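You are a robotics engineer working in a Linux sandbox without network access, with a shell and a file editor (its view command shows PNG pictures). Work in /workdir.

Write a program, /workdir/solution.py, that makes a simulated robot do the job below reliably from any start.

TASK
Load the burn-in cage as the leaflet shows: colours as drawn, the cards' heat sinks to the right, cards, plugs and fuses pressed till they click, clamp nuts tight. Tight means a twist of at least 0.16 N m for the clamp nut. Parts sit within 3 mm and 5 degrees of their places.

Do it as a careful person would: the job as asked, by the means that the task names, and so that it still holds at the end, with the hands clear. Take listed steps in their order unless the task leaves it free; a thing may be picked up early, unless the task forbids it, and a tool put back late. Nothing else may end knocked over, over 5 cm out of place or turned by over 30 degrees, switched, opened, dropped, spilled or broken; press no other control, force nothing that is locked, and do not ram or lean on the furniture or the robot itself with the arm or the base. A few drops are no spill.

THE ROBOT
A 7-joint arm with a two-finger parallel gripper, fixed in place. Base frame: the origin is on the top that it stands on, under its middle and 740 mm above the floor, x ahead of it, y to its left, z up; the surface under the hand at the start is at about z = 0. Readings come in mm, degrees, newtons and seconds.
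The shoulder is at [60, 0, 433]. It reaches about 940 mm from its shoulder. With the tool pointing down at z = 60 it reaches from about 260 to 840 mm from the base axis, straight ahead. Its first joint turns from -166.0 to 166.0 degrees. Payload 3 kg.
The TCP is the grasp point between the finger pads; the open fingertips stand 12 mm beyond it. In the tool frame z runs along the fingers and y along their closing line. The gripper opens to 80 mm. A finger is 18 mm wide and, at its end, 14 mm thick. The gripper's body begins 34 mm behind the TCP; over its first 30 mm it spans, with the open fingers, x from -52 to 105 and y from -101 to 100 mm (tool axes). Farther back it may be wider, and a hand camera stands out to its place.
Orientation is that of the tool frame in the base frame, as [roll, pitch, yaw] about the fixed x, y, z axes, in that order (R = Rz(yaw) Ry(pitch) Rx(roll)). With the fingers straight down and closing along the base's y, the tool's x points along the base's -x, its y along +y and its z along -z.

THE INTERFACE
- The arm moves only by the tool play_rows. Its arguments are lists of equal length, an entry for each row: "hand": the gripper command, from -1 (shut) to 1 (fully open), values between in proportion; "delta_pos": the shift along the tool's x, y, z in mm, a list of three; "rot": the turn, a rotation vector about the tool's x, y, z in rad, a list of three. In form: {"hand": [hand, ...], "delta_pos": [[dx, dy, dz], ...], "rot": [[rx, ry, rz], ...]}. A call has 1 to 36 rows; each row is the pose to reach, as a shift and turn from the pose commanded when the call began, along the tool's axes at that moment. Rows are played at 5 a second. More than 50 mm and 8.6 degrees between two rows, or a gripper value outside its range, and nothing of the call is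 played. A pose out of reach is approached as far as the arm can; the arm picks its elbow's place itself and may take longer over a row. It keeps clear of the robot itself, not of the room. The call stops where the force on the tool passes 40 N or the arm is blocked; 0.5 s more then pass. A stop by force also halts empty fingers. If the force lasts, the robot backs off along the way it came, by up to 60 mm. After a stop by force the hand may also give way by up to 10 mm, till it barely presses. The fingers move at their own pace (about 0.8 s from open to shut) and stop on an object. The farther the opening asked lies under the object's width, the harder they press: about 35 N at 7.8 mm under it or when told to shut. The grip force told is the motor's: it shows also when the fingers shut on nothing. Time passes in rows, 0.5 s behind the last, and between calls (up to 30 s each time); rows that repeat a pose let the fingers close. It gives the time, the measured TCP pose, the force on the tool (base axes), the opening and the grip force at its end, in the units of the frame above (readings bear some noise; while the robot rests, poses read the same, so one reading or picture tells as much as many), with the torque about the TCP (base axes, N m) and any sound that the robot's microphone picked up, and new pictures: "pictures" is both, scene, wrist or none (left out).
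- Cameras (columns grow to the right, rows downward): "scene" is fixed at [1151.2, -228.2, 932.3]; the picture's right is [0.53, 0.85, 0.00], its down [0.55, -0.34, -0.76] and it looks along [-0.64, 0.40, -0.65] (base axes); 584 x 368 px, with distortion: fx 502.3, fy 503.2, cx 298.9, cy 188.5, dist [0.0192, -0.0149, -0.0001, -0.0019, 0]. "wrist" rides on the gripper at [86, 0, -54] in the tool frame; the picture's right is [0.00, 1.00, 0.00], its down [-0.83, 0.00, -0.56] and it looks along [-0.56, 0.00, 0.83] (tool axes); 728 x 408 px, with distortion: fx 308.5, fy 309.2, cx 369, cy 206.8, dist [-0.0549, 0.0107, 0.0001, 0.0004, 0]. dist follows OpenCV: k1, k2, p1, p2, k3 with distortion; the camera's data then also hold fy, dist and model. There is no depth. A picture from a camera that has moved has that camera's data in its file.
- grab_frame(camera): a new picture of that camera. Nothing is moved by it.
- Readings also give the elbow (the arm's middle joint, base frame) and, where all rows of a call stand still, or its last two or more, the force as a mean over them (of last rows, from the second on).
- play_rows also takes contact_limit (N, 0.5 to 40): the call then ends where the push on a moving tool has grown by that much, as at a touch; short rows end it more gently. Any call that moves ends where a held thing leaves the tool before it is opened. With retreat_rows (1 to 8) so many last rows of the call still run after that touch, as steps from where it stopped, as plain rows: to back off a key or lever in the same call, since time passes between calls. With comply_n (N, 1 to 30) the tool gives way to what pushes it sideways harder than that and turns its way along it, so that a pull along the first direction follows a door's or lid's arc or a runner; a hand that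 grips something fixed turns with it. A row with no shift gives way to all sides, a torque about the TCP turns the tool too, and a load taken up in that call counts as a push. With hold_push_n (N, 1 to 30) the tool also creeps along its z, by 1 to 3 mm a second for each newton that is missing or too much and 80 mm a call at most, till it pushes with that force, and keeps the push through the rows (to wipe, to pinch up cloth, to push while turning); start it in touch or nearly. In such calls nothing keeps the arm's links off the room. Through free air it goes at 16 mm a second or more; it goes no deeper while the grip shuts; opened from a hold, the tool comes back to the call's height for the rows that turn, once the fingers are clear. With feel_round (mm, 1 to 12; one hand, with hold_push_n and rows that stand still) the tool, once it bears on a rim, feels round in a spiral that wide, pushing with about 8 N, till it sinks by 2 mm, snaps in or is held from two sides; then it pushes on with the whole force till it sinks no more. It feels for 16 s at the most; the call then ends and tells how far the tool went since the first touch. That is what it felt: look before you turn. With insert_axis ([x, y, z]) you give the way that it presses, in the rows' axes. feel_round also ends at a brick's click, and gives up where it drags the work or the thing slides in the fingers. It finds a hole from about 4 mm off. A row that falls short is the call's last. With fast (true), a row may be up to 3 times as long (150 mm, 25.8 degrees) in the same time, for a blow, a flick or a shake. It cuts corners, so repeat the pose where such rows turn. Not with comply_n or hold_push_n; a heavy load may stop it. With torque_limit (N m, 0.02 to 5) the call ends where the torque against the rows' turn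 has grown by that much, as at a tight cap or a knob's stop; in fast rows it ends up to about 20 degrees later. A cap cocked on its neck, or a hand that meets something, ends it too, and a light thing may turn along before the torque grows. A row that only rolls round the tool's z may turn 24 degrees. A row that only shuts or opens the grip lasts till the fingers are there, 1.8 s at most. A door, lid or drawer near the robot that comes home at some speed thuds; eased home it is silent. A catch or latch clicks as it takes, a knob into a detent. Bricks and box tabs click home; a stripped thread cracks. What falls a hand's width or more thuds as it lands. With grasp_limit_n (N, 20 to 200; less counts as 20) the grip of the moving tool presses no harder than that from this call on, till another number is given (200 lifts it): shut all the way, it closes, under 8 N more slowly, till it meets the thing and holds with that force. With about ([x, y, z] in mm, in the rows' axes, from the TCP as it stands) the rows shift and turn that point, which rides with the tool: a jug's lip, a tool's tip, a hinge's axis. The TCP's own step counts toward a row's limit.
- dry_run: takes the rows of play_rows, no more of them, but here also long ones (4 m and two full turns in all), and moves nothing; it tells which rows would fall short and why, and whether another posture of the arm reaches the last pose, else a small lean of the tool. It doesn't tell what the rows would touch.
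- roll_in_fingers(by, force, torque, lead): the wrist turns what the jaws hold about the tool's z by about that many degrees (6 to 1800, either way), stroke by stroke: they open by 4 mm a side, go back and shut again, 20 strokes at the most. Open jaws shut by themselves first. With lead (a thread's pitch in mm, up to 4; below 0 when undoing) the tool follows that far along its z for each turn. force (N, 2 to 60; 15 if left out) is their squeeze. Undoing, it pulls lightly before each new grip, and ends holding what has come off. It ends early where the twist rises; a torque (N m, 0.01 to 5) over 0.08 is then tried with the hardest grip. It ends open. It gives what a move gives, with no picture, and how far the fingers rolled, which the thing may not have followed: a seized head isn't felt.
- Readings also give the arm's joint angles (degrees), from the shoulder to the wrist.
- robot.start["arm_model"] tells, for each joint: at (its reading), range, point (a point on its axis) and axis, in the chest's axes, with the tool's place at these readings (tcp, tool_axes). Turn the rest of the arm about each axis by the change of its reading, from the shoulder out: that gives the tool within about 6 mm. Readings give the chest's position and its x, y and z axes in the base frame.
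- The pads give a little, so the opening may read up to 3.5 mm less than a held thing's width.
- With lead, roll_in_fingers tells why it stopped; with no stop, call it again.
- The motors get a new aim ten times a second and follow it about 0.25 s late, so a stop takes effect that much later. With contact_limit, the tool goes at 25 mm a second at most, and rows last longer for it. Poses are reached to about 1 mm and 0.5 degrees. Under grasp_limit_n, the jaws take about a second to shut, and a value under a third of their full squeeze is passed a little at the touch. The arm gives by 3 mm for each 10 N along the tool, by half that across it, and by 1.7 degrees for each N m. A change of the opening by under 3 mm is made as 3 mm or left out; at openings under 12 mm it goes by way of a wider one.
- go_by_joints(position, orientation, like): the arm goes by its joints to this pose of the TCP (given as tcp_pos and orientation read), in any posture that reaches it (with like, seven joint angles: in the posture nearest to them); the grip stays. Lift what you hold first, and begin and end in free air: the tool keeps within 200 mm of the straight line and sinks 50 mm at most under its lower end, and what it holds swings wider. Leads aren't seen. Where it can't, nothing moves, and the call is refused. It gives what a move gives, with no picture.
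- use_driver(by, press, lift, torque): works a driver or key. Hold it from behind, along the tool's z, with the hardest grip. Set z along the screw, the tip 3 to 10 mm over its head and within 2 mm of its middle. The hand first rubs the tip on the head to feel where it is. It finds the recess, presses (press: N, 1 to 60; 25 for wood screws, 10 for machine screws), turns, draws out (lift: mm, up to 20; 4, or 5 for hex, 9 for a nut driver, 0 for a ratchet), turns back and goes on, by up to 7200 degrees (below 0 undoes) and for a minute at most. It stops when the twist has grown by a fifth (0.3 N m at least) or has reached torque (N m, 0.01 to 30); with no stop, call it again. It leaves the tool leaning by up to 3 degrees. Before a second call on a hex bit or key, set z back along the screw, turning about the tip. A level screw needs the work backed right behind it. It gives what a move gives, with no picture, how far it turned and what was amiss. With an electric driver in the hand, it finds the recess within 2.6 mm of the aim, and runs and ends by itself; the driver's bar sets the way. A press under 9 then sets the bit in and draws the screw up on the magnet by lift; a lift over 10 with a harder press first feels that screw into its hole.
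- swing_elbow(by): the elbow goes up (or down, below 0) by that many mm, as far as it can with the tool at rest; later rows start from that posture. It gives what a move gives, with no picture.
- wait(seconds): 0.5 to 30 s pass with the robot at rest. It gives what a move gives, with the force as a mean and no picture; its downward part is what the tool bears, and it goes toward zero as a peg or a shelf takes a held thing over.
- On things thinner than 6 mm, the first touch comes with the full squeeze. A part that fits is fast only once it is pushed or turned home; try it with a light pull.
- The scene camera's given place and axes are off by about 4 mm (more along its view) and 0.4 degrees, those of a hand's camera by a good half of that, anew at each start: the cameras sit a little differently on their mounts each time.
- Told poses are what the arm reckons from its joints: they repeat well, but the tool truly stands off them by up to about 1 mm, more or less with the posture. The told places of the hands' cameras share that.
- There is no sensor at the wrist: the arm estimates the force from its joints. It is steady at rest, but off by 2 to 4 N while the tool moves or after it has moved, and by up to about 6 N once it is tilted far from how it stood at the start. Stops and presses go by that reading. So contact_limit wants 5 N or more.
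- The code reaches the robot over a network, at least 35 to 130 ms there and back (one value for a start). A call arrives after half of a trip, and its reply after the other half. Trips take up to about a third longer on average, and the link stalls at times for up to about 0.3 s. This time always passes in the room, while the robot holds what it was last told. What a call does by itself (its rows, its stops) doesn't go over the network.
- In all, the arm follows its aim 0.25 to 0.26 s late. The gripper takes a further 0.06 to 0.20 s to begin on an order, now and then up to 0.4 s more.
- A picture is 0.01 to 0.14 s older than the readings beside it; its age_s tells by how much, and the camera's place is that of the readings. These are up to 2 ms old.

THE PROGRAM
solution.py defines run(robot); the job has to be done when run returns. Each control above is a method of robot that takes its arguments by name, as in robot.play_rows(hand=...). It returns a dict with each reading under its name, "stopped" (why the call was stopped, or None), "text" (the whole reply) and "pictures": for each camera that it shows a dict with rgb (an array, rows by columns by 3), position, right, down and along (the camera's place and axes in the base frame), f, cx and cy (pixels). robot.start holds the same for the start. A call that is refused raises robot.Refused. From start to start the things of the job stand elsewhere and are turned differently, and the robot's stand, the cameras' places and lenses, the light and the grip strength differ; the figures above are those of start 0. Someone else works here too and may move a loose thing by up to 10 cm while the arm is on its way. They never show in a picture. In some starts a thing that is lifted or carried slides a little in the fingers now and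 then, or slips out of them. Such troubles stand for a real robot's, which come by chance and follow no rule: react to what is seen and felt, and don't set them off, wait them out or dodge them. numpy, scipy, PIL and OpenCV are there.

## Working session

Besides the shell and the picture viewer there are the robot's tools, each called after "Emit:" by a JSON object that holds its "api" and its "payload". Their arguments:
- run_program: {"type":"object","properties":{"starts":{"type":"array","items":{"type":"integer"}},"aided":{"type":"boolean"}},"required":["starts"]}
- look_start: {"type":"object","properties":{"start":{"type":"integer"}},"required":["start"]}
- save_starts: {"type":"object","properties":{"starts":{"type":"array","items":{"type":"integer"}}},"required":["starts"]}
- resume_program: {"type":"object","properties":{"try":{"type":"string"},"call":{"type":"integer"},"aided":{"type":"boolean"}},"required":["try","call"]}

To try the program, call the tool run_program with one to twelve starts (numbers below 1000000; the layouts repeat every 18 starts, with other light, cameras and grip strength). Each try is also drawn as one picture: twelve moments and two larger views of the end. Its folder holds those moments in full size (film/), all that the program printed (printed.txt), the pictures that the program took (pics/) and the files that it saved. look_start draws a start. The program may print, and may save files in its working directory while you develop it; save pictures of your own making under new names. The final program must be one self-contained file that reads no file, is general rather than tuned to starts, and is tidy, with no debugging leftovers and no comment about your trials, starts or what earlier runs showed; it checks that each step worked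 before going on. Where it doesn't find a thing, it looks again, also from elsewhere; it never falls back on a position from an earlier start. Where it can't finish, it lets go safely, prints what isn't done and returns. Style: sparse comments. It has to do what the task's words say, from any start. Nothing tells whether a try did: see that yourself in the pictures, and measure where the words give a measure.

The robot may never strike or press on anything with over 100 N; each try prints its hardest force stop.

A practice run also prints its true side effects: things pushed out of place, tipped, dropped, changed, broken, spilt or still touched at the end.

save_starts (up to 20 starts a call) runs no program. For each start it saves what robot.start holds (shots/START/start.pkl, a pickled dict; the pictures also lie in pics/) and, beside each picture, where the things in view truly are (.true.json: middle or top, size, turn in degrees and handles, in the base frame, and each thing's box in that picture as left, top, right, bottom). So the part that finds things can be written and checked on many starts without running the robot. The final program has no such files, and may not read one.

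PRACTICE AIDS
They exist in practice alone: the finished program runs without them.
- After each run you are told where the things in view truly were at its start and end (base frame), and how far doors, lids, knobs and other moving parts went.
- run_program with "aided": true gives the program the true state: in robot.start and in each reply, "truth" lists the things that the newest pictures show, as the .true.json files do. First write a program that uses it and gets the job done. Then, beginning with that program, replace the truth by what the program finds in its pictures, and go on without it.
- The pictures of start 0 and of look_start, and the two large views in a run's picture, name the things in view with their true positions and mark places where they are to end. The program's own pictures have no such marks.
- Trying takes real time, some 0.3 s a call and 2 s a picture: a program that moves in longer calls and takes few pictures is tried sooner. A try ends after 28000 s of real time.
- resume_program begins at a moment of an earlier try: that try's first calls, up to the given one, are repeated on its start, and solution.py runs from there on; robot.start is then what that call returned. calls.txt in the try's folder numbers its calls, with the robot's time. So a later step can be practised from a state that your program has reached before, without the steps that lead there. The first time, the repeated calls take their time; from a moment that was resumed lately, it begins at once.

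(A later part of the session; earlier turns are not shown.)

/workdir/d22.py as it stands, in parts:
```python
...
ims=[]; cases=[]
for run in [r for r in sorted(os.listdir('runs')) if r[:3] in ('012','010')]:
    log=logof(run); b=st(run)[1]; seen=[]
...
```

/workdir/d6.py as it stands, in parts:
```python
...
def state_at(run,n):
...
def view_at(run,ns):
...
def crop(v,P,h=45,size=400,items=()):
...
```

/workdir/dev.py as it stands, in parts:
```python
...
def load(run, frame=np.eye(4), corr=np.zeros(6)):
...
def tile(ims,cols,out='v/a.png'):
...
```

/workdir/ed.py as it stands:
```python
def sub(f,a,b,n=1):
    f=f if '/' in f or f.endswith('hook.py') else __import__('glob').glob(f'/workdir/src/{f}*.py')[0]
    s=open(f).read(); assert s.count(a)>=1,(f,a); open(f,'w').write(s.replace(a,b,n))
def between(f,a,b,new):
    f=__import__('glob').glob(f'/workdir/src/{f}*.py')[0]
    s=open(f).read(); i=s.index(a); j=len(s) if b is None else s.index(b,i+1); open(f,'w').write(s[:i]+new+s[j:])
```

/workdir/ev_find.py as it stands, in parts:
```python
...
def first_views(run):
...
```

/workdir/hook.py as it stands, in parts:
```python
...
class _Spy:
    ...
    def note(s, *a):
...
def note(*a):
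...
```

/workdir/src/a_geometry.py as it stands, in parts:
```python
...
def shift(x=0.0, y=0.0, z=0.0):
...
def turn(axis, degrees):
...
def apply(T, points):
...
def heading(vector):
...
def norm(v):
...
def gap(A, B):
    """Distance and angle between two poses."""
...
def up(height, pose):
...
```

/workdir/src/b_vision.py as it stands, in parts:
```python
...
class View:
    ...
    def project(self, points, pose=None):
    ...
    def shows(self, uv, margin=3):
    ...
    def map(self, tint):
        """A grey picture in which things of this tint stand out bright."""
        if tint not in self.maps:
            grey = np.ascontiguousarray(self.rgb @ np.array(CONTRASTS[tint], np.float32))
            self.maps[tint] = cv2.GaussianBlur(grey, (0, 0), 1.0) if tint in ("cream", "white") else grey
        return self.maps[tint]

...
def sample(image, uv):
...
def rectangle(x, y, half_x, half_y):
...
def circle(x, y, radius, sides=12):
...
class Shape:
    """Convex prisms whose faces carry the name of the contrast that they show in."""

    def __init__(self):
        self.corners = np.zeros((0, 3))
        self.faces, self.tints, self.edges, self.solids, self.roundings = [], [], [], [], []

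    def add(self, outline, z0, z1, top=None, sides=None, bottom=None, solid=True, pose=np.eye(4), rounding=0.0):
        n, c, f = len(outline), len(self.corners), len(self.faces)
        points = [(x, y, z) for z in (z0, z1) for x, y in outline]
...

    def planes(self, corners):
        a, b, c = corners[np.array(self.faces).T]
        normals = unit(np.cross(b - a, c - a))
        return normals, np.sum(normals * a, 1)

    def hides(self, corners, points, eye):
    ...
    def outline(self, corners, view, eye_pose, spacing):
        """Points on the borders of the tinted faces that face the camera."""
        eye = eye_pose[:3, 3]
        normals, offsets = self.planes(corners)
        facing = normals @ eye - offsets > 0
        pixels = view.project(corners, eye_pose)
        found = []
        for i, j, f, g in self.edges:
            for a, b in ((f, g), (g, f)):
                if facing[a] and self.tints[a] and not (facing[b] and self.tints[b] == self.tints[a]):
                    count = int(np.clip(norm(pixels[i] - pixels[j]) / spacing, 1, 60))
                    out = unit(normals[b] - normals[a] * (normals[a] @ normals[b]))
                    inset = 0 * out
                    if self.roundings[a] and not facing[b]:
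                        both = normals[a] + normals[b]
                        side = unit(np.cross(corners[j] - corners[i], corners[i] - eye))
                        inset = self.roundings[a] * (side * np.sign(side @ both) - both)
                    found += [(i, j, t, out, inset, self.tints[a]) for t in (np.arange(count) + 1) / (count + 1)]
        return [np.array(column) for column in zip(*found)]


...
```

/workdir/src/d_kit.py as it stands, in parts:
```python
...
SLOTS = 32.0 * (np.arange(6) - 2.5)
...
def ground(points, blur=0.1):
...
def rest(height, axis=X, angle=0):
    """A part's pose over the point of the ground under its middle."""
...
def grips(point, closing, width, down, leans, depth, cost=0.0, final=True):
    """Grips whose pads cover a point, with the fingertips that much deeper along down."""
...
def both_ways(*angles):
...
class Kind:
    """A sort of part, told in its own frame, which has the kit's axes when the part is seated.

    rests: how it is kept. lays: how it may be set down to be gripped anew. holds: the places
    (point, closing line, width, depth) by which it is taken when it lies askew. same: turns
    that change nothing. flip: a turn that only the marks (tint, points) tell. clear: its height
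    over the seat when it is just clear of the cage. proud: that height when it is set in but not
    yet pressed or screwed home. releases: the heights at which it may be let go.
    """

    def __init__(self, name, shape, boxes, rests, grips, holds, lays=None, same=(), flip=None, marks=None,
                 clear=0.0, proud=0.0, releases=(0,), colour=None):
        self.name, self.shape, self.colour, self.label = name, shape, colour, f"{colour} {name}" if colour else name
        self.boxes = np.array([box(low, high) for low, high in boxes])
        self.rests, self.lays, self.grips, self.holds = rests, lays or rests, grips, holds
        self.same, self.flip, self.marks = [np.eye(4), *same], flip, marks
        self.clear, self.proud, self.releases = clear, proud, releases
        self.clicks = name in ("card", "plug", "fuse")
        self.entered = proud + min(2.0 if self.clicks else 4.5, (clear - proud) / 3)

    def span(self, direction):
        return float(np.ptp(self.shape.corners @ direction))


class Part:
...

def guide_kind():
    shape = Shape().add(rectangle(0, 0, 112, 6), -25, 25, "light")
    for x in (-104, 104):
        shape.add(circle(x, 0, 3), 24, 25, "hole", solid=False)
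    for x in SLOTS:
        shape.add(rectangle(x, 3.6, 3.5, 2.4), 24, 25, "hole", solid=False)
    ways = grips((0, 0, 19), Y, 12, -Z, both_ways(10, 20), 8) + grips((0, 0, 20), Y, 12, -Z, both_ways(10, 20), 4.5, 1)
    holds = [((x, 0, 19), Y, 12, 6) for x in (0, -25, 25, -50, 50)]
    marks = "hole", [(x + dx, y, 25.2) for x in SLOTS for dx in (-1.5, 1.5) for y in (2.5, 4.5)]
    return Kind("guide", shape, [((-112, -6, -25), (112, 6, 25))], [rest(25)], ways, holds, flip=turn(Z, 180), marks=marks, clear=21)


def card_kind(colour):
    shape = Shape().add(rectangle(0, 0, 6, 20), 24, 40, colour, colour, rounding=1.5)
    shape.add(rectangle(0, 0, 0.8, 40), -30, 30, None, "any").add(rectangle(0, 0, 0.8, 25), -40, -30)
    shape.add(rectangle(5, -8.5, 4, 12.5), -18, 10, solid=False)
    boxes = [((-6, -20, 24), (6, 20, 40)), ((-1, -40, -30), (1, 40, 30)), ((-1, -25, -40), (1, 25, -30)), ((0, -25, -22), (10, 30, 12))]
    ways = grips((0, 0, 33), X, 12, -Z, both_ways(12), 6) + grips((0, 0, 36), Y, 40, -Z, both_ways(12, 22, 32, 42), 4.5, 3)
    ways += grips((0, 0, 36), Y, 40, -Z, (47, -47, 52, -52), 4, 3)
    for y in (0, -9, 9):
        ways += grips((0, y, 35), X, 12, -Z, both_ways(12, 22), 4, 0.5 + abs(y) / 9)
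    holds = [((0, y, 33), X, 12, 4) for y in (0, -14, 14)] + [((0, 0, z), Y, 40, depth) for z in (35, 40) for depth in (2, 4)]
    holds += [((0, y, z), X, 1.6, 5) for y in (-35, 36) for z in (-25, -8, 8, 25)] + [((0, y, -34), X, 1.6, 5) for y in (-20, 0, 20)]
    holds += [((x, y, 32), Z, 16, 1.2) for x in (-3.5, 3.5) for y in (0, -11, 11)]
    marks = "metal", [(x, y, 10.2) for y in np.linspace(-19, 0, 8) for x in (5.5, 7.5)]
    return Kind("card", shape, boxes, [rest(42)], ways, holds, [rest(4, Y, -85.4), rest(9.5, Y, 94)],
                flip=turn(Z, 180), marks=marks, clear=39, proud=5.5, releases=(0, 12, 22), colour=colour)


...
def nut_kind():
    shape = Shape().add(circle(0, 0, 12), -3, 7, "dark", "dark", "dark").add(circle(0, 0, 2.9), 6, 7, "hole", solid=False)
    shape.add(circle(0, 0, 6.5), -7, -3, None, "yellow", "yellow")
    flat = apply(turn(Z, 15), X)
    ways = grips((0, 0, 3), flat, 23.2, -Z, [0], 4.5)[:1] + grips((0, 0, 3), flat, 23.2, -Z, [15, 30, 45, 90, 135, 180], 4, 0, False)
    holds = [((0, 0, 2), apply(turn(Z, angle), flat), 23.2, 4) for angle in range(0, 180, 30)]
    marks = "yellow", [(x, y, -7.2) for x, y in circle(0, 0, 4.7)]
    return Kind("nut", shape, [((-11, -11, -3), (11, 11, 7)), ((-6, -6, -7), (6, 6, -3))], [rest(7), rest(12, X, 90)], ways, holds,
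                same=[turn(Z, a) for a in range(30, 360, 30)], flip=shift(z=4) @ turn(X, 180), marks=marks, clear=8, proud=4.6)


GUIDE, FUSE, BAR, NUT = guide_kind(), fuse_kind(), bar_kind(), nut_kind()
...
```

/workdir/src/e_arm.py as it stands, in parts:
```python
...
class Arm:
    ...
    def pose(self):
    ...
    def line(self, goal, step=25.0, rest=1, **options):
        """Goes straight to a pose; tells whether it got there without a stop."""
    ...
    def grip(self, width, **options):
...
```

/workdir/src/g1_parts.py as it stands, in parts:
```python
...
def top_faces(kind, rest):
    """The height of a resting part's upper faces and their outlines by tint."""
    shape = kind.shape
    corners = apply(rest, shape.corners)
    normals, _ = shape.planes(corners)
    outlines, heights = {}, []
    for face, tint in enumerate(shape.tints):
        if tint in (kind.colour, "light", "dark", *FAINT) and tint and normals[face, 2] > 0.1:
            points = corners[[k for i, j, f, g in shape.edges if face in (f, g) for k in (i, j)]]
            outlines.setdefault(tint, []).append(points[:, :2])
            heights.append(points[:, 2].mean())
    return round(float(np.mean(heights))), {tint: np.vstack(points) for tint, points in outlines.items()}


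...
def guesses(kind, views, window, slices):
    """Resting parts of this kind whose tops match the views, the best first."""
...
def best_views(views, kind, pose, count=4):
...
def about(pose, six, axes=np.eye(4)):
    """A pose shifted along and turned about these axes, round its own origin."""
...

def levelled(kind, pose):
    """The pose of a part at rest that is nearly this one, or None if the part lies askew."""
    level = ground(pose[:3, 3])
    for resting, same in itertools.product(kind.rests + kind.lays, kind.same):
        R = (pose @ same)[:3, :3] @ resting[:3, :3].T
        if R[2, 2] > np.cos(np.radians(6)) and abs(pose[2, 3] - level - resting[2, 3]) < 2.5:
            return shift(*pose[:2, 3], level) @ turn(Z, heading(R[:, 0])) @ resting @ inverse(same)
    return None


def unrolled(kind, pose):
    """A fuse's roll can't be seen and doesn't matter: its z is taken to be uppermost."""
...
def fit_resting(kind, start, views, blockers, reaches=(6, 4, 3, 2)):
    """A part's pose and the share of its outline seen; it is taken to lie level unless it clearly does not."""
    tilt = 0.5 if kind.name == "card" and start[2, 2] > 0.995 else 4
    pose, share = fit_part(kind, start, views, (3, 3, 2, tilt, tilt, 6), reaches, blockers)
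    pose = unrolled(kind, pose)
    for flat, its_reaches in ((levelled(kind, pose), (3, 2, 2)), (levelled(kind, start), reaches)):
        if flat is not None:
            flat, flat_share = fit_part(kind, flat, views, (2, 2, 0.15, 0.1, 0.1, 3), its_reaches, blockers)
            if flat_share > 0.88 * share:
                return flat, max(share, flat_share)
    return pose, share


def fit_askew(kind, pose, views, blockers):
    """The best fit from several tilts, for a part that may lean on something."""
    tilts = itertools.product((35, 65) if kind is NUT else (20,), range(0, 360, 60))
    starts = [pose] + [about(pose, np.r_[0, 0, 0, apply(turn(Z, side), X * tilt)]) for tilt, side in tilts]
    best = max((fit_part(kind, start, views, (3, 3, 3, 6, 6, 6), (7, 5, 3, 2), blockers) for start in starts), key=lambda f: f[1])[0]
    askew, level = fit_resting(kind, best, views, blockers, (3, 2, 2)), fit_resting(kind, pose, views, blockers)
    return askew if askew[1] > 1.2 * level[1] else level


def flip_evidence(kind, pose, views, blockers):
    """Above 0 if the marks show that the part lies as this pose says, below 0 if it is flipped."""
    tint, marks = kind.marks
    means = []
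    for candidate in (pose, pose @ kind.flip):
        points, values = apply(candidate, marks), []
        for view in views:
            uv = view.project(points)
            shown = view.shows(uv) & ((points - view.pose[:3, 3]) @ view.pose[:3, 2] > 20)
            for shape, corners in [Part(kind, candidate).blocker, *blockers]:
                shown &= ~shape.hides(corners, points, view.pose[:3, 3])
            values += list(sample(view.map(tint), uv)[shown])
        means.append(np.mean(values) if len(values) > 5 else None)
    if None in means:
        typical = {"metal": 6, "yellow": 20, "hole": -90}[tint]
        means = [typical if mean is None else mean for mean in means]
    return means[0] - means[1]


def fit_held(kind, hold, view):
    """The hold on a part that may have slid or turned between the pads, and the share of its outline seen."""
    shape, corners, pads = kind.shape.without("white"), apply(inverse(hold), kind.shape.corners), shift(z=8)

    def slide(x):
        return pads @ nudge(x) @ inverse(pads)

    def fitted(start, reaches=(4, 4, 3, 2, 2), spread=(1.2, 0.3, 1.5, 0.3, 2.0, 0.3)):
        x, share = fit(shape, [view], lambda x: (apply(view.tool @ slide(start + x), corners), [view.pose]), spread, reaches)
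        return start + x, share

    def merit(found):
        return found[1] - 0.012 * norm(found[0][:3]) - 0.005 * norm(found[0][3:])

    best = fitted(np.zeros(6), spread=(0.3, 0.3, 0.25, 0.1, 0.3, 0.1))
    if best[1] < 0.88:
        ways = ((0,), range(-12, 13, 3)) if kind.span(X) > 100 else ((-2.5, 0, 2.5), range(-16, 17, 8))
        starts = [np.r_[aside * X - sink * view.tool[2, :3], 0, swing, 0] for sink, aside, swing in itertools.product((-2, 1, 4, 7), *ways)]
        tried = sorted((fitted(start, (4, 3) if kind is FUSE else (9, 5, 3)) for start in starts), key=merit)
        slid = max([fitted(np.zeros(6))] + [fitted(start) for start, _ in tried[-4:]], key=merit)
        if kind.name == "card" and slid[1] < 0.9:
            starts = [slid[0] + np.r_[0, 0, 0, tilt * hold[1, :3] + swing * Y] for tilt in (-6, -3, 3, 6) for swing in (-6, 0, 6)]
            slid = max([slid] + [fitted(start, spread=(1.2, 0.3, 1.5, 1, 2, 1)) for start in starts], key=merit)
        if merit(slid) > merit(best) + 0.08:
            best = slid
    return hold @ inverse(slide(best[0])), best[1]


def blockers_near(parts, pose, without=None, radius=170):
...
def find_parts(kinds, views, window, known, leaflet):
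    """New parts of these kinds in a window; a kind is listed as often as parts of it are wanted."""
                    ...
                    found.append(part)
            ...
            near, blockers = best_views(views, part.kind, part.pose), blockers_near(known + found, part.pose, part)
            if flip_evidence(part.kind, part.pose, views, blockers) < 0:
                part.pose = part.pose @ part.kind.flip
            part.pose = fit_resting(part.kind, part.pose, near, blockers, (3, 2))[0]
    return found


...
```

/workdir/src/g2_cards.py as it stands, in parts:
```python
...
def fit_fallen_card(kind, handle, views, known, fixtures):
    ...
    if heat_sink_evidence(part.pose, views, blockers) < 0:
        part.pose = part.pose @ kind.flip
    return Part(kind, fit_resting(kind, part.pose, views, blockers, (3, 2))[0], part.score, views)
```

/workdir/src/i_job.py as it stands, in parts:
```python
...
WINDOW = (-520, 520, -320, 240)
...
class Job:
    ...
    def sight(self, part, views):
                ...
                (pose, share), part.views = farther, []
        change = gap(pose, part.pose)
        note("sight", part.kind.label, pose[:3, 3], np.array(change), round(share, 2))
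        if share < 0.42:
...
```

```bash
cd /workdir && grep -l "dropped" runs/01[0-4]*/trace.txt | tr '\n' ' '; echo; grep -h "T card guide" runs/01[1-3]*/trace.txt | awk '$NF>8' | sort | uniq -c | head; cat > x_dropg.py <<'EOF'
import os as _os
_ID = int(_os.getcwd().rsplit('start', 1)[1]); _rng = np.random.default_rng(_ID + _FIRST); _dropped = set()
_pick = Job.pick
def _pick2(self, part, take):
    ok = _pick(self, part, take); arm = self.arm
    if ok and part.kind.name == 'guide' and len(self.todo) not in _dropped:
        _dropped.add(len(self.todo))
        arm.line(about(arm.aim, np.r_[_rng.normal(0, 2), _rng.choice((-1, 1)) * _rng.uniform(2.5, 6), _rng.uniform(-30, 0), _rng.normal(0, 2, 3) * (2, 1, .5)]))
        held, arm.held = arm.held, None; arm.grip(arm.held_width + 8); note('dropped'); arm.held = held; arm.grip(0)
    return ok
Job.pick = _pick2
_advance = Job.advance
def _adv(self):
    if len(self.todo) <= 17: raise SystemError('subset done')
    return _advance(self)
Job.advance = _adv
EOF
```

```text
runs/012_start54/trace.txt runs/012_start56/trace.txt runs/012_start57/trace.txt runs/012_start63/trace.txt runs/012_start65/trace.txt runs/012_start68/trace.txt runs/013_start54/trace.txt runs/013_start56/trace.txt runs/013_start57/trace.txt runs/013_start63/trace.txt runs/013_start65/trace.txt runs/013_start68/trace.txt runs/014_start72/trace.txt runs/014_start73/trace.txt runs/014_start74/trace.txt runs/014_start81/trace.txt runs/014_start83/trace.txt runs/014_start86/trace.txt 
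      1   T card guide [-255.5   89.2   34. ] -6 21
      1   T card guide [-298.7  150.6   20. ] 178 90
```

```bash
cd /workdir && grep -n "T card guide.* \(21\|90\)$" runs/01[1-3]*/trace.txt | cut -c1-100; sed -i "s/in ('012','010')/in ('011','013')/" d22.py && python3 d22.py && echo ok
```

```text
runs/013_start57/trace.txt:110:  T card guide [-298.7  150.6   20. ] 178 90
runs/013_start68/trace.txt:110:  T card guide [-255.5   89.2   34. ] -6 21
013_start57 82 [-299.  151.   20.] 90 178
013_start63 80 [-254.  125.   23.] 69 -180
013_start68 80 [-256.   89.   34.] 21 -6
ok
```

View /workdir/v/a.png

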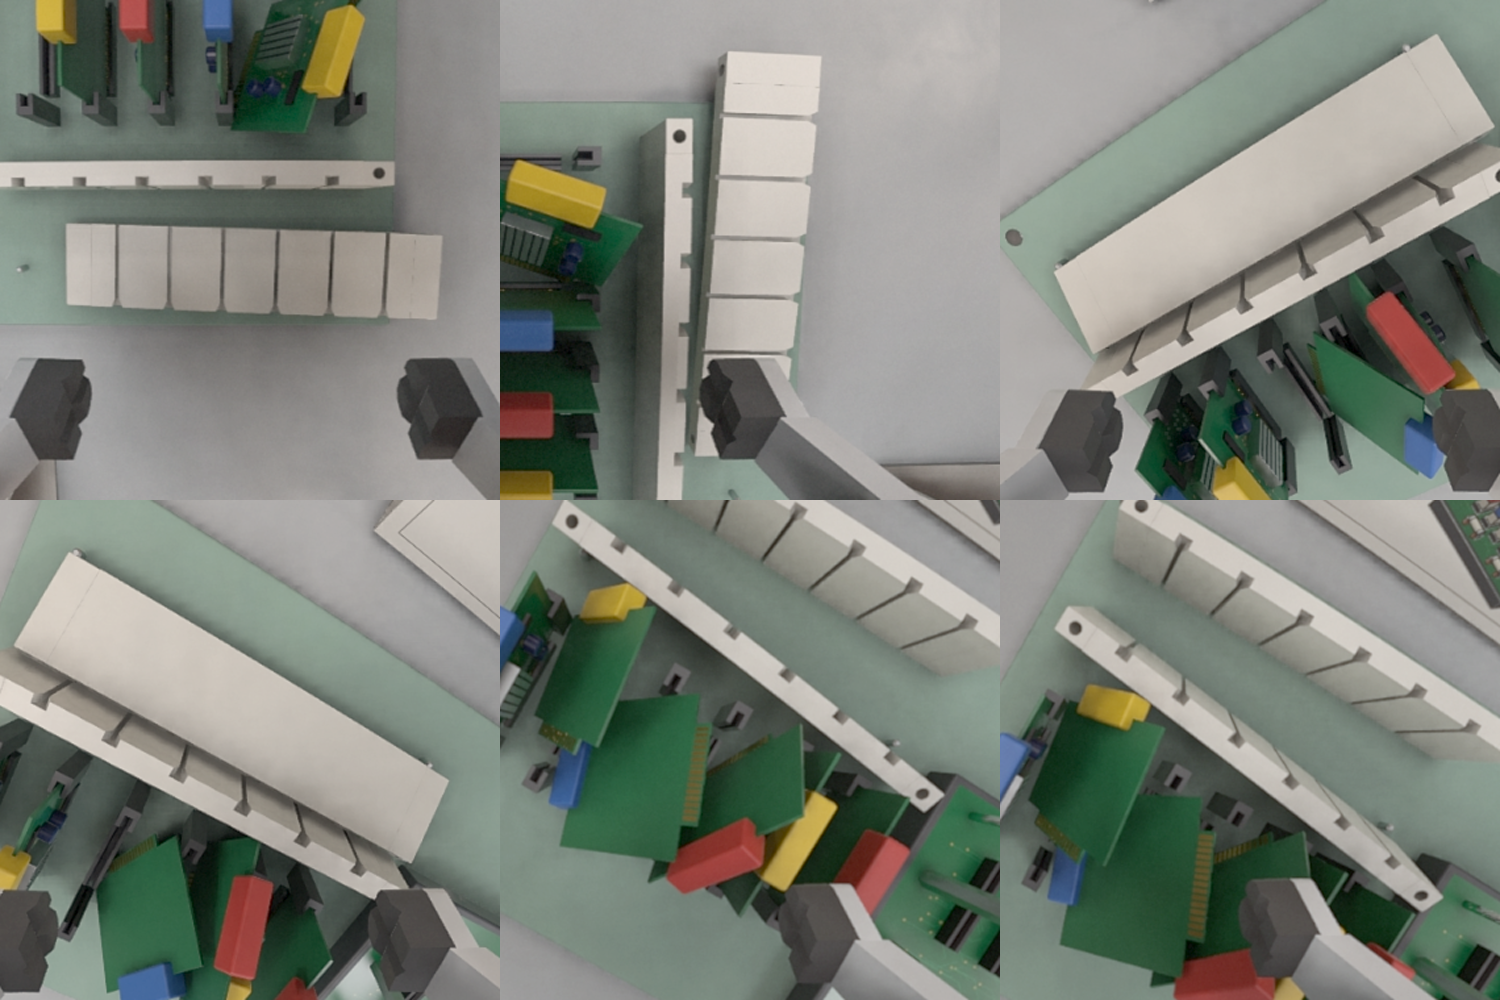

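```bash
cd /workdir && cat ev_holds.py | cut -c1-220; python3 ev_holds.py guide; python3 ev_find.py 016 | tail -8 | cut -c1-200
```

```text
from d6 import *
import multiprocessing as mp
cv2.setNumThreads(1)
S=pickle.load(open('holds.pkl','rb'))
def hview(it):
    p=dict(it['pic']); p['rgb']=cv2.imdecode(p['rgb'],1); return View(p,it['T']@it['mount'],it['T'],it['opening'],it['gain'])
def one(k):
    s=S[k]; kind=KINDS[s['kind']]; hold=s['hold']; res=[]
    for it in s['items']:
        v=hview(it); t0=time.process_time(); new,share=fit_held(kind,hold,v)
        if share>0.45: hold=new
        P=it['T']@inverse(hold); P0=it['T']@inverse(s['hold'])
        if it['truth']:
            c,tilt,yaw=it['truth']; et=np.degrees(np.arccos(min(1,P[2,2])))
            if kind is FUSE: et=tilt
            res.append((k,it['n'],P[:3,3]-c,et-tilt,share,norm(P0[:3,3]-c),time.process_time()-t0,hold))
    return res
if __name__=='__main__':
    names=sys.argv[1].split(',') if len(sys.argv)>1 else ['guide','card','plug','fuse','bar','nut']
    ks=[k for k,s in enumerate(S) if s['kind'].split()[-1] in names]
    with mp.Pool(2) as p: R=[r for rs in p.map(one,ks,4) for r in rs]
    pickle.dump(R,open('ev_holds.pkl','wb'))
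    for name in names:
        rs=[r for r in R if S[r[0]]['kind'].endswith(name)]
        if not rs: continue
        e=np.array([norm(r[2]) for r in rs]); t=np.abs([r[3] for r in rs]); sh=np.array([r[4] for r in rs])
        bad=[r for r in rs if norm(r[2])>3 or abs(r[3])>3.5]
        print(name,len(rs),'err',np.percentile(e,(50,90)),'tilt',np.percentile(t,(50,90)),'share',np.percentile(sh,(2,10,50)),'cpu',round(np.mean([r[6] for r in rs]),2),'moved',sum(r[5]>3 for r in rs),'bad',len(bad))
        seen=set()
        for r in bad:
            if r[0] not in seen and len(seen)<12: seen.add(r[0]); print('   ',r[0],S[r[0]]['run'],r[1],r[2].round(1),round(r[3],1),round(r[4],2),'prior err',round(r[5],1))
guide 64 err [0.81 1.13] tilt [0.15 0.29] share [0.56 0.59 0.68] cpu 0.81 moved 8 bad 0
016_start119 19 20 nut[173.127.15]0.79e[99.99.99] nut[282.111.15]0.79e[99.99.99]
016_start122 19 39 fuse[318.16.13]0.48e[-16.-68.-0] nut[274.157.15]0.39e[99.99.99] nut[196.175.15]0.37e[99.99.99]
guide [0.48 0.54 0.65] [0.56 1.47]
card [0.49 0.57 0.63] [1.63 2.31]
plug [0.38 0.41 0.69] [0.74 1.46]
fuse [0.48 0.5  0.61] [ 0.75 68.65]
bar [0.49 0.57 0.82] [0.55 1.27]
nut [0.37 0.38 0.79] [171.47 171.47]
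```

```bash
cd /workdir && rm -rf src_bak3 && cp -r src src_bak3 && cat > /tmp/e.py <<'EOF'
from ed import *
sub('b','''    """Convex prisms whose faces carry the name of the contrast that they show in."""''','''    """Convex prisms whose faces name the contrast that they show in, or two: in the shade and facing up."""''')
sub('b','''    def planes(self, corners):''','''    def tints_when(self, normals):
        return [tint[int(normal[2] > 0.4)] if isinstance(tint, tuple) else tint for tint, normal in zip(self.tints, normals)]

    def planes(self, corners):''')
sub('b','''        facing = normals @ eye - offsets > 0
''','''        facing, tints = normals @ eye - offsets > 0, self.tints_when(normals)
''')
sub('b','''if facing[a] and self.tints[a] and not (facing[b] and self.tints[b] == self.tints[a]):''','''if facing[a] and tints[a] and not (facing[b] and tints[b] == tints[a]):''')
sub('b','''inset, self.tints[a]) for t in''','''inset, tints[a]) for t in''')
sub('b','''        if tint not in self.maps:
            grey =''','''        if tint == "groove" and tint not in self.maps:
            grey = self.map("light")
            self.maps[tint] = 100 - 100 * grey / (cv2.morphologyEx(grey, cv2.MORPH_CLOSE, np.ones((21, 21))) + 1)
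        if tint not in self.maps:
            grey =''')
sub('g1','''for face, tint in enumerate(shape.tints):''','''for face, tint in enumerate(shape.tints_when(normals)):''')
between('d','def guide_kind','def card_kind','''def guide_kind():
    shape = Shape().add(rectangle(0, 0, 112, 6), -25, 25, ("any", "light"), ("any", "white"))
    for x in (-104, 104):
        shape.add(circle(x, 0, 3), 24, 25, "hole", solid=False)
    for x in SLOTS:
        shape.add(rectangle(x, 3.6, 3.5, 2.4), 24, 25, "hole", solid=False)
    ways = grips((0, 0, 19), Y, 12, -Z, both_ways(10, 20), 8) + grips((0, 0, 20), Y, 12, -Z, both_ways(10, 20), 4.5, 1)
    ways += grips((0, 0, 17), Y, 12, -Z, (30, -30, 38, -38), 8, 4)
    holds = [((x, 0, 19), Y, 12, 6) for x in both_ways(25, 50)] + [((x, 0, 0), Z, 50, 1.5) for x in both_ways(25, 50)]
    marks = [(x + dx, y, 25.2) for x in SLOTS for dx in (-2, 2) for y in (2.5, 4.5)] + [(x, 6.2, z) for x in SLOTS for z in (-10, 10)]
    flat, on_end = [rest(6, X, angle) for angle in (90, -90)], [rest(112, Y, angle) for angle in (90, -90)]
    return Kind("guide", shape, [((-112, -6, -25), (112, 6, 25))], [rest(25), flat[0]], ways, holds, [rest(25), *on_end],
                flips=[turn(axis, 180) for axis in (X, Y, Z)], marks=("groove", 17, marks), clear=21)


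''')
sub('d','''flip: a turn that only the marks (tint, points) tell.''','''flips: turns that only the marks (tint, least value, points) tell.''')
sub('d','''same=(), flip=None, marks=None''','''same=(), flips=(), marks=None''')
sub('d','''self.same, self.flip, self.marks = [np.eye(4), *same], flip, marks''','''self.same, self.flips, self.marks = [np.eye(4), *same], [np.eye(4), *flips], marks''')
sub('d','''marks = "metal", [''','''marks = "metal", 6, [''')
sub('d','''flip=turn(Z, 180), marks=marks, clear=39''','''flips=[turn(Z, 180)], marks=marks, clear=39''')
sub('d','''marks = "yellow", [''','''marks = "yellow", 20, [''')
sub('d','''flip=shift(z=4) @ turn(X, 180), marks''','''flips=[shift(z=4) @ turn(X, 180)], marks''')
sub('g2','part.pose @ kind.flip','part.pose @ turn(Z, 180)')
between('g1','def flip_evidence','def fit_held','''def mark_evidence(kind, pose, views, blockers):
    """Above 0 if the marks show where this pose puts them, below 0 if they are missing there."""
    tint, least, marks = kind.marks
    points, evidence = apply(pose, marks), 0.0
    for view in views:
        uv = view.project(points)
        shown = view.shows(uv) & ((points - view.pose[:3, 3]) @ view.pose[:3, 2] > 20)
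        for shape, corners in [Part(kind, pose).blocker, *blockers]:
            shown &= ~shape.hides(corners, points, view.pose[:3, 3])
        evidence += np.sum(sample(view.map(tint), uv)[shown] - least)
    return evidence


''')
sub('g1','''            if flip_evidence(part.kind, part.pose, views, blockers) < 0:
                part.pose = part.pose @ part.kind.flip
            part.pose = fit_resting(part.kind, part.pose, near, blockers, (3, 2))[0]''','''            pose = max((part.pose @ flip for flip in part.kind.flips), key=lambda pose: mark_evidence(part.kind, pose, views, blockers))
            part.pose = fit_resting(part.kind, pose, near, blockers, (3, 2))[0]''')
sub('g1','''    for resting, same in itertools.product(kind.rests + kind.lays, kind.same):''','''    for resting, same in itertools.product(kind.rests + kind.lays, kind.flips if kind is GUIDE else kind.same):''')
sub('g1','''    starts = [pose] + [about(pose, np.r_[0, 0, 0, apply(turn(Z, side), X * tilt)]) for tilt, side in tilts]
''','''    starts = [pose] + [about(pose, np.r_[0, 0, 0, apply(turn(Z, side), X * tilt)]) for tilt, side in tilts]
    if kind is GUIDE:
        starts = [about(pose, np.r_[0, 0, rise, pose[:3, 0] * roll]) for rise in (0, 8, 16) for roll in both_ways(20, 40)]
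''')
EOF
python3 /tmp/e.py && python3 ev_holds.py guide; cat > ev_flip.py <<'EOF'
from ev_find import *
def one(run):
    V,a,truth,kinds=first_views(run); t0=time.process_time(); kinds=[k for k in kinds if k.marks]
    parts=find_parts(kinds,V,WINDOW,[],a['fixtures']['leaflet']); out=[]
    for p in parts:
        old=min([q for q in a['parts'] if q['kind']==p.kind.label],key=lambda q:norm((q['pose']-p.pose)[:3,3]))['pose']
        ev=sorted(mark_evidence(p.kind,p.pose@f,V,blockers_near(parts,p.pose,p)) for f in p.kind.flips)
        d,ang=gap(old,p.pose); ang=np.degrees(np.arccos(min(1,old[:3,2]@p.pose[:3,2]))) if p.kind is NUT else ang
        out.append((p.kind.name,p.score,d,ang,ev[-1],ev[-2]))
    return run,out,time.process_time()-t0
if __name__=='__main__':
    runs=[r for r in sorted(os.listdir('runs')) if r[:3] in sys.argv[1].split(',') and os.path.exists(f'runs/{r}/states.pkl') and st(r)[0] and min(st(r)[0])<80]
    R=[]
    with mp.Pool(2) as p:
        for run,out,t in p.imap(one,runs):
            R+=out; print(run,len(out),round(t),[np.round(o[1:],2) for o in out if o[2]>2 or o[3]>5])
    for name in ('guide','card','nut'):
        A=np.array([r[1:] for r in R if r[0]==name]); print(name,np.percentile(A[:,0],(0,5,50)),'best',np.percentile(A[:,3],(0,5,50)),'second',np.percentile(A[:,4],(100,95,50)),'margin',np.min(A[:,3]-A[:,4]))
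EOF
python3 ev_flip.py 015,016
```

```text
guide 64 err [0.81 1.13] tilt [0.15 0.29] share [0.56 0.59 0.68] cpu 0.85 moved 8 bad 0
015_start101 10 13 []
015_start90 10 14 [array([   0.59,    6.56,    6.21, 1419.49,    0.  ])]
015_start91 10 19 []
015_start92 10 13 []
015_start99 10 13 []
016_start109 10 19 []
016_start110 10 12 []
016_start112 10 12 []
016_start117 10 13 []
016_start119 10 12 []
016_start122 10 25 [array([   0.47,    8.07,    7.43, 6283.87, 2472.59]), array([    0.39,     3.59,     0.  ,     0.  , -1115.38])]
guide [0.47 0.57 0.64] best [1419.49 2490.28 3097.61] second [2472.59 1602.94  438.74] margin 1419.4915771484375
card [0.49 0.5  0.62] best [-17.46  24.28 327.53] second [  17.57    0.   -281.09] margin 269.71370697021484
nut [0.37 0.4  0.8 ] best [-492.     -2.73    0.  ] second [-1115.38 -1131.49 -1728.14] margin 1115.3756103515625
```

```bash
cd /workdir && cat > t_.py <<'EOF'
from ev_find import *
ims=[]
for run in ('015_start90','016_start122'):
    V,a,truth,kinds=first_views(run); print(run,[(q['pose'][:3,3].round(1),round(heading(q['pose'][:,0])),round(q['score'],2)) for q in a['parts'] if q['kind']=='guide'])
    gs=guesses(GUIDE,V,WINDOW,{})
    for g in gs[:6]:
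        near=best_views(V,GUIDE,g.pose); p,s=fit_resting(GUIDE,g.pose,near,blockers_near([],g.pose)); print('  ',g.pose[:3,3],round(heading(g.pose[:,0])),round(g.score,2),'->',p[:3,3],p[2,:3],round(s,2))
    parts=find_parts([GUIDE]*2,V,WINDOW,[],a['fixtures']['leaflet']); print([(p.pose[:3,3],p.pose[2,:3],p.score) for p in parts])
    for v in best_views(V,GUIDE,parts[1].pose,3): v.rgb=np.clip(v.rgb,0,255); ims.append(crop(v,parts[1].pose[:3,3],170,450,[(GUIDE.shape,p.pose) for p in parts]))
tile(ims,3)
EOF
python3 t_.py
```

```text
015_start90 [(array([-259.7,   95.2,   33. ]), 0, 0.52), (array([-255.5,  154.5,   27. ]), 180, 0.5)]
   [-258.  150.   33.] 0 0.64 -> [-261.1   151.66   27.95] [-0.01  0.    1.  ] 0.73
   [-260.   94.   33.] 0 0.59 -> [-259.66   95.13   32.99] [-0.  0.  1.] 0.77
   [-48. 238.   6.] 0 0.58 -> [-50.23 246.79  -0.45] [0.01 1.   0.08] 0.44
   [262.  78.  33.] 0 0.48 -> [262.28  75.09  36.39] [-0.   -0.16  0.99] 0.37
   [-260.  102.   14.] 0 0.47 -> [-259.09  104.76    7.  ] [0.01 1.   0.07] 0.19
   [-254.  156.   14.] 0 0.34 -> [-253.55  153.01   12.91] [-0.04  0.99 -0.1 ] 0.13
[(array([-259.66,   95.13,   32.99]), array([-0.,  0.,  1.]), 0.5950446059741006), (array([-261.49,  151.77,   26.54]), array([ 0.01, -0.  ,  1.  ]), 0.5863631484668107)]
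016_start122 [(array([-258.4,  160.4,   26.5]), -180, 0.53), (array([-257.2,   99.8,   32.9]), 0, 0.42)]
   [-258.   98.   33.] 0 0.67 -> [-257.6    99.54   32.81] [ 0. -0.  1.] 0.84
   [-258.  156.   33.] 0 0.63 -> [-257.36  155.49   32.82] [-0.  0.  1.] 0.59
   [ 16. 238.   6.] 0 0.51 -> [ 16.84 242.08   6.08] [0. 1. 0.] 0.46
   [-112.  238.    6.] 0 0.47 -> [-109.96  243.22    6.  ] [-0.  1.  0.] 0.24
   [-132.  238.    6.] 0 0.47 -> [-130.52  241.8     6.  ] [0. 1. 0.] 0.2
   [-78. 238.   6.] 0 0.46 -> [-76.38 243.48   5.95] [-0.  1. -0.] 0.36
[(array([-257.6 ,   99.54,   32.81]), array([ 0., -0.,  1.]), 0.6893461363730616), (array([-257.31,  155.46,   32.83]), array([ 0., -0.,  1.]), 0.4690796226634432)]
```

```bash
cd /workdir && cat > /tmp/e.py <<'EOF'
from ed import *
sub('g1','''    pose = unrolled(kind, pose)
    for flat''','''    pose, corners = unrolled(kind, pose), apply(pose, kind.shape.corners)
    share *= 0.65 if corners[:, 2].min() < ground(corners).min() - 2.5 else 1
    for flat''')
EOF
python3 /tmp/e.py; cat > t_.py <<'EOF'
from d17 import *
ims=[]
for run,ks,P in pickle.load(open('gcases.pkl','rb')):
    V=view_at(run,ks); a=state_at(run,ks[0]); t=time.process_time()
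    parts=find_parts([GUIDE]*2,V,WINDOW,[],a['fixtures']['leaflet']); print(run,len(V),P.round(),round(time.process_time()-t),[(p.pose[:3,3].round(),p.pose[2,:3].round(2),round(heading(p.pose[:,0])),round(p.score,2),p.askew) for p in parts])
    for v in best_views(V,GUIDE,shift(*P),2): v.rgb=np.clip(v.rgb,0,255); ims.append(crop(v,P,190,450,[(GUIDE.shape,p.pose) for p in parts]))
tile(ims,3)
EOF
python3 t_.py
```

```text
013_start57 14 [-299.  151.   20.] 6 [(array([-258.,   96.,   33.]), array([0., 0., 1.]), 0, 0.7, False), (array([-298.,  151.,   21.]), array([-0.05,  1.  , -0.01]), -2, 0.66, True)]
013_start63 14 [-254.  125.   23.] 6 [(array([-258.,   92.,   33.]), array([0.  , 0.13, 0.99]), 0, 0.65, True), (array([-251.,  124.,   18.]), array([ 0.  , -0.98, -0.22]), 0, 0.53, True)]
013_start68 14 [-256.   89.   34.] 14 [(array([-258.,  153.,   33.]), array([0., 0., 1.]), -180, 0.58, False), (array([-256.,   87.,   33.]), array([0.  , 0.27, 0.96]), -6, 0.54, True)]
```

View /workdir/v/a.png

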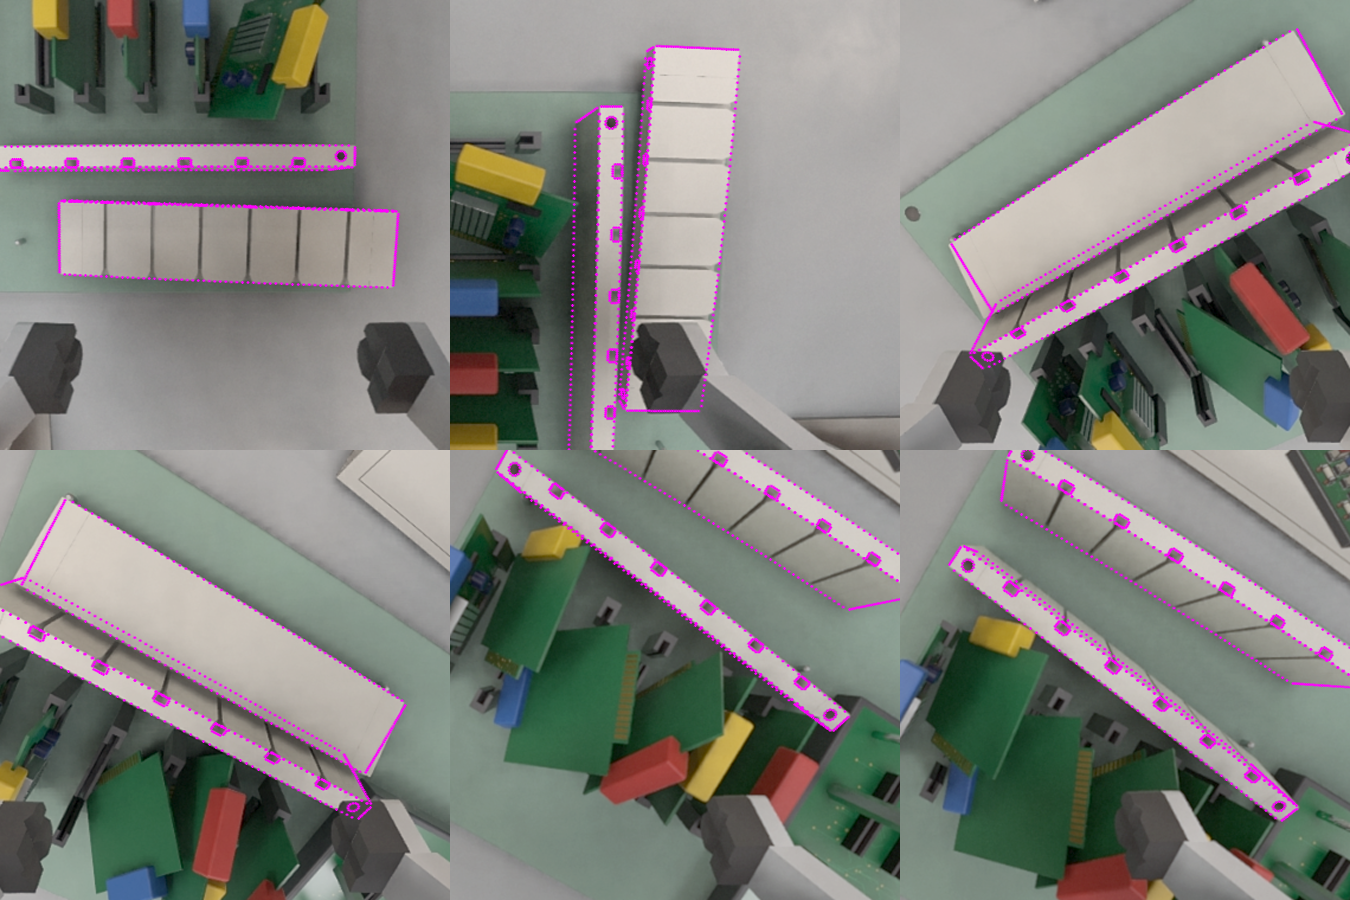

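```bash
cd /workdir && cat > /tmp/e.py <<'EOF'
from ed import *
between('b','        if tint == "groove"','        if tint not in self.maps:\n            grey = np','')
sub('d','marks=("groove", 17, marks)','marks=("light", 0.15, marks)')
sub('d','''+ [(x, 6.2, z) for x in SLOTS for z in (-10, 10)]''','''
    marks += [(x + dx, 6.2, z) for x in SLOTS for dx, z in ((0, -10), (0, 10), (-2.2, 24), (2.2, 24))]''')
sub('d','for y in (2.5, 4.5)] \n','for y in (2.5, 4.5)]\n')
sub('g1','''        evidence += np.sum(sample(view.map(tint), uv)[shown] - least)
    return evidence
''','''        values = sample(view.map(tint), uv)
        if kind is GUIDE:
            beside = np.minimum(*(sample(view.map(tint), view.project(points + pose[:3, 0] * aside)) for aside in (-10, 10)))
            values = np.clip(1 - values / (beside + 1), -0.1, 0.5)
        evidence += np.sum(values[shown] - least)
    return evidence


def right_way_round(kind, pose, views, blockers):
    return max((pose @ flip for flip in kind.flips), key=lambda candidate: mark_evidence(kind, candidate, views, blockers))
''')
sub('g1','''            pose = max((part.pose @ flip for flip in part.kind.flips), key=lambda pose: mark_evidence(part.kind, pose, views, blockers))
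            part.pose = fit_resting(part.kind, pose, near, blockers, (3, 2))[0]''','''            part.pose = fit_resting(part.kind, right_way_round(part.kind, part.pose, views, blockers), near, blockers, (3, 2))[0]''')
sub('g1','def levelled(kind, pose):','def levelled(kind, pose, slack=1.0):')
sub('g1','np.cos(np.radians(6)) and abs(pose[2, 3] - level - resting[2, 3]) < 2.5:','np.cos(np.radians(6 * slack)) and abs(pose[2, 3] - level - resting[2, 3]) < 2.5 * slack:')
sub('g1','''    for flat, its_reaches in ((levelled(kind, pose), (3, 2, 2)), (levelled(kind, start), reaches)):
        if flat is not None:
''','''    for flat, its_reaches in ((levelled(kind, pose), (3, 2, 2)), (levelled(kind, start, 2.5 if kind is GUIDE else 1), reaches)):
        if flat is not None:
''')
sub('i','''        change = gap(pose, part.pose)
        note("sight"''','''        if part.kind is GUIDE:
            pose = right_way_round(GUIDE, pose, views + part.views, blockers)
        change = gap(pose, part.pose)
        note("sight"''')
EOF
python3 /tmp/e.py; python3 t_.py;  python3 ev_flip.py 015,016 | grep -v "\[\]"
```

```text
013_start57 14 [-299.  151.   20.] 5 [(array([-258.,   96.,   33.]), array([0., 0., 1.]), 0, 0.7, False), (array([-298.,  151.,   21.]), array([0.05, 1.  , 0.01]), 178, 0.66, True)]
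013_start63 14 [-254.  125.   23.] 6 [(array([-258.,   92.,   33.]), array([0.  , 0.13, 0.99]), 0, 0.65, True), (array([-251.,  124.,   18.]), array([-0.  , -0.98,  0.22]), 180, 0.53, True)]
013_start68 14 [-256.   89.   34.] 13 [(array([-258.,  153.,   33.]), array([0., 0., 1.]), -180, 0.58, False), (array([-256.,   87.,   33.]), array([0.  , 0.27, 0.96]), -6, 0.54, True)]
015_start90 10 16 [array([ 0.42,  8.01,  6.26, 15.35,  0.  ])]
016_start122 10 21 [array([ 0.47,  8.07,  7.43, 50.73, -3.6 ]), array([    0.39,     3.59,     0.  ,     0.  , -1115.38])]
guide [0.42 0.47 0.64] best [15.35 23.38 31.43] second [ 2.77  2.06 -0.48] margin 15.346190452575684
card [0.49 0.5  0.62] best [-17.46  24.28 327.53] second [  17.57    0.   -281.09] margin 269.71370697021484
nut [0.37 0.4  0.8 ] best [-492.     -2.73    0.  ] second [-1115.38 -1131.49 -1728.14] margin 1115.3756103515625
```

```bash
cd /workdir && cat > t2_.py <<'EOF'
from ev_find import *
ims=[]
for run in ('015_start90','016_start122'):
    V,a,truth,kinds=first_views(run)
    parts=find_parts([GUIDE]*2,V,WINDOW,[],a['fixtures']['leaflet']); print([(p.pose[:3,3],p.pose[2,:3],round(p.score,2)) for p in parts],[apply(a['base'],t['centre']) for t in truth if 'guide' in t['name']])
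    for v in best_views(V,GUIDE,parts[1].pose,3): v.rgb=np.clip(v.rgb,0,255); ims.append(crop(v,parts[1].pose[:3,3],150,480,[(GUIDE.shape,parts[1].pose)]))
tile(ims,3)
EOF
python3 t2_.py
```

```text
[(array([-259.66,   95.13,   32.99]), array([-0.,  0.,  1.]), 0.6), (array([-259.74,  151.36,   33.05]), array([ 0., -0.,  1.]), 0.42)] [array([-258.57,   94.27,   33.  ]), array([-258.79,  150.27,   33.  ])]
[(array([-257.6 ,   99.54,   32.81]), array([ 0., -0.,  1.]), 0.69), (array([-257.31,  155.46,   32.83]), array([ 0., -0.,  1.]), 0.47)] [array([-256.41,   98.62,   33.  ]), array([-255.87,  154.62,   33.  ])]
```

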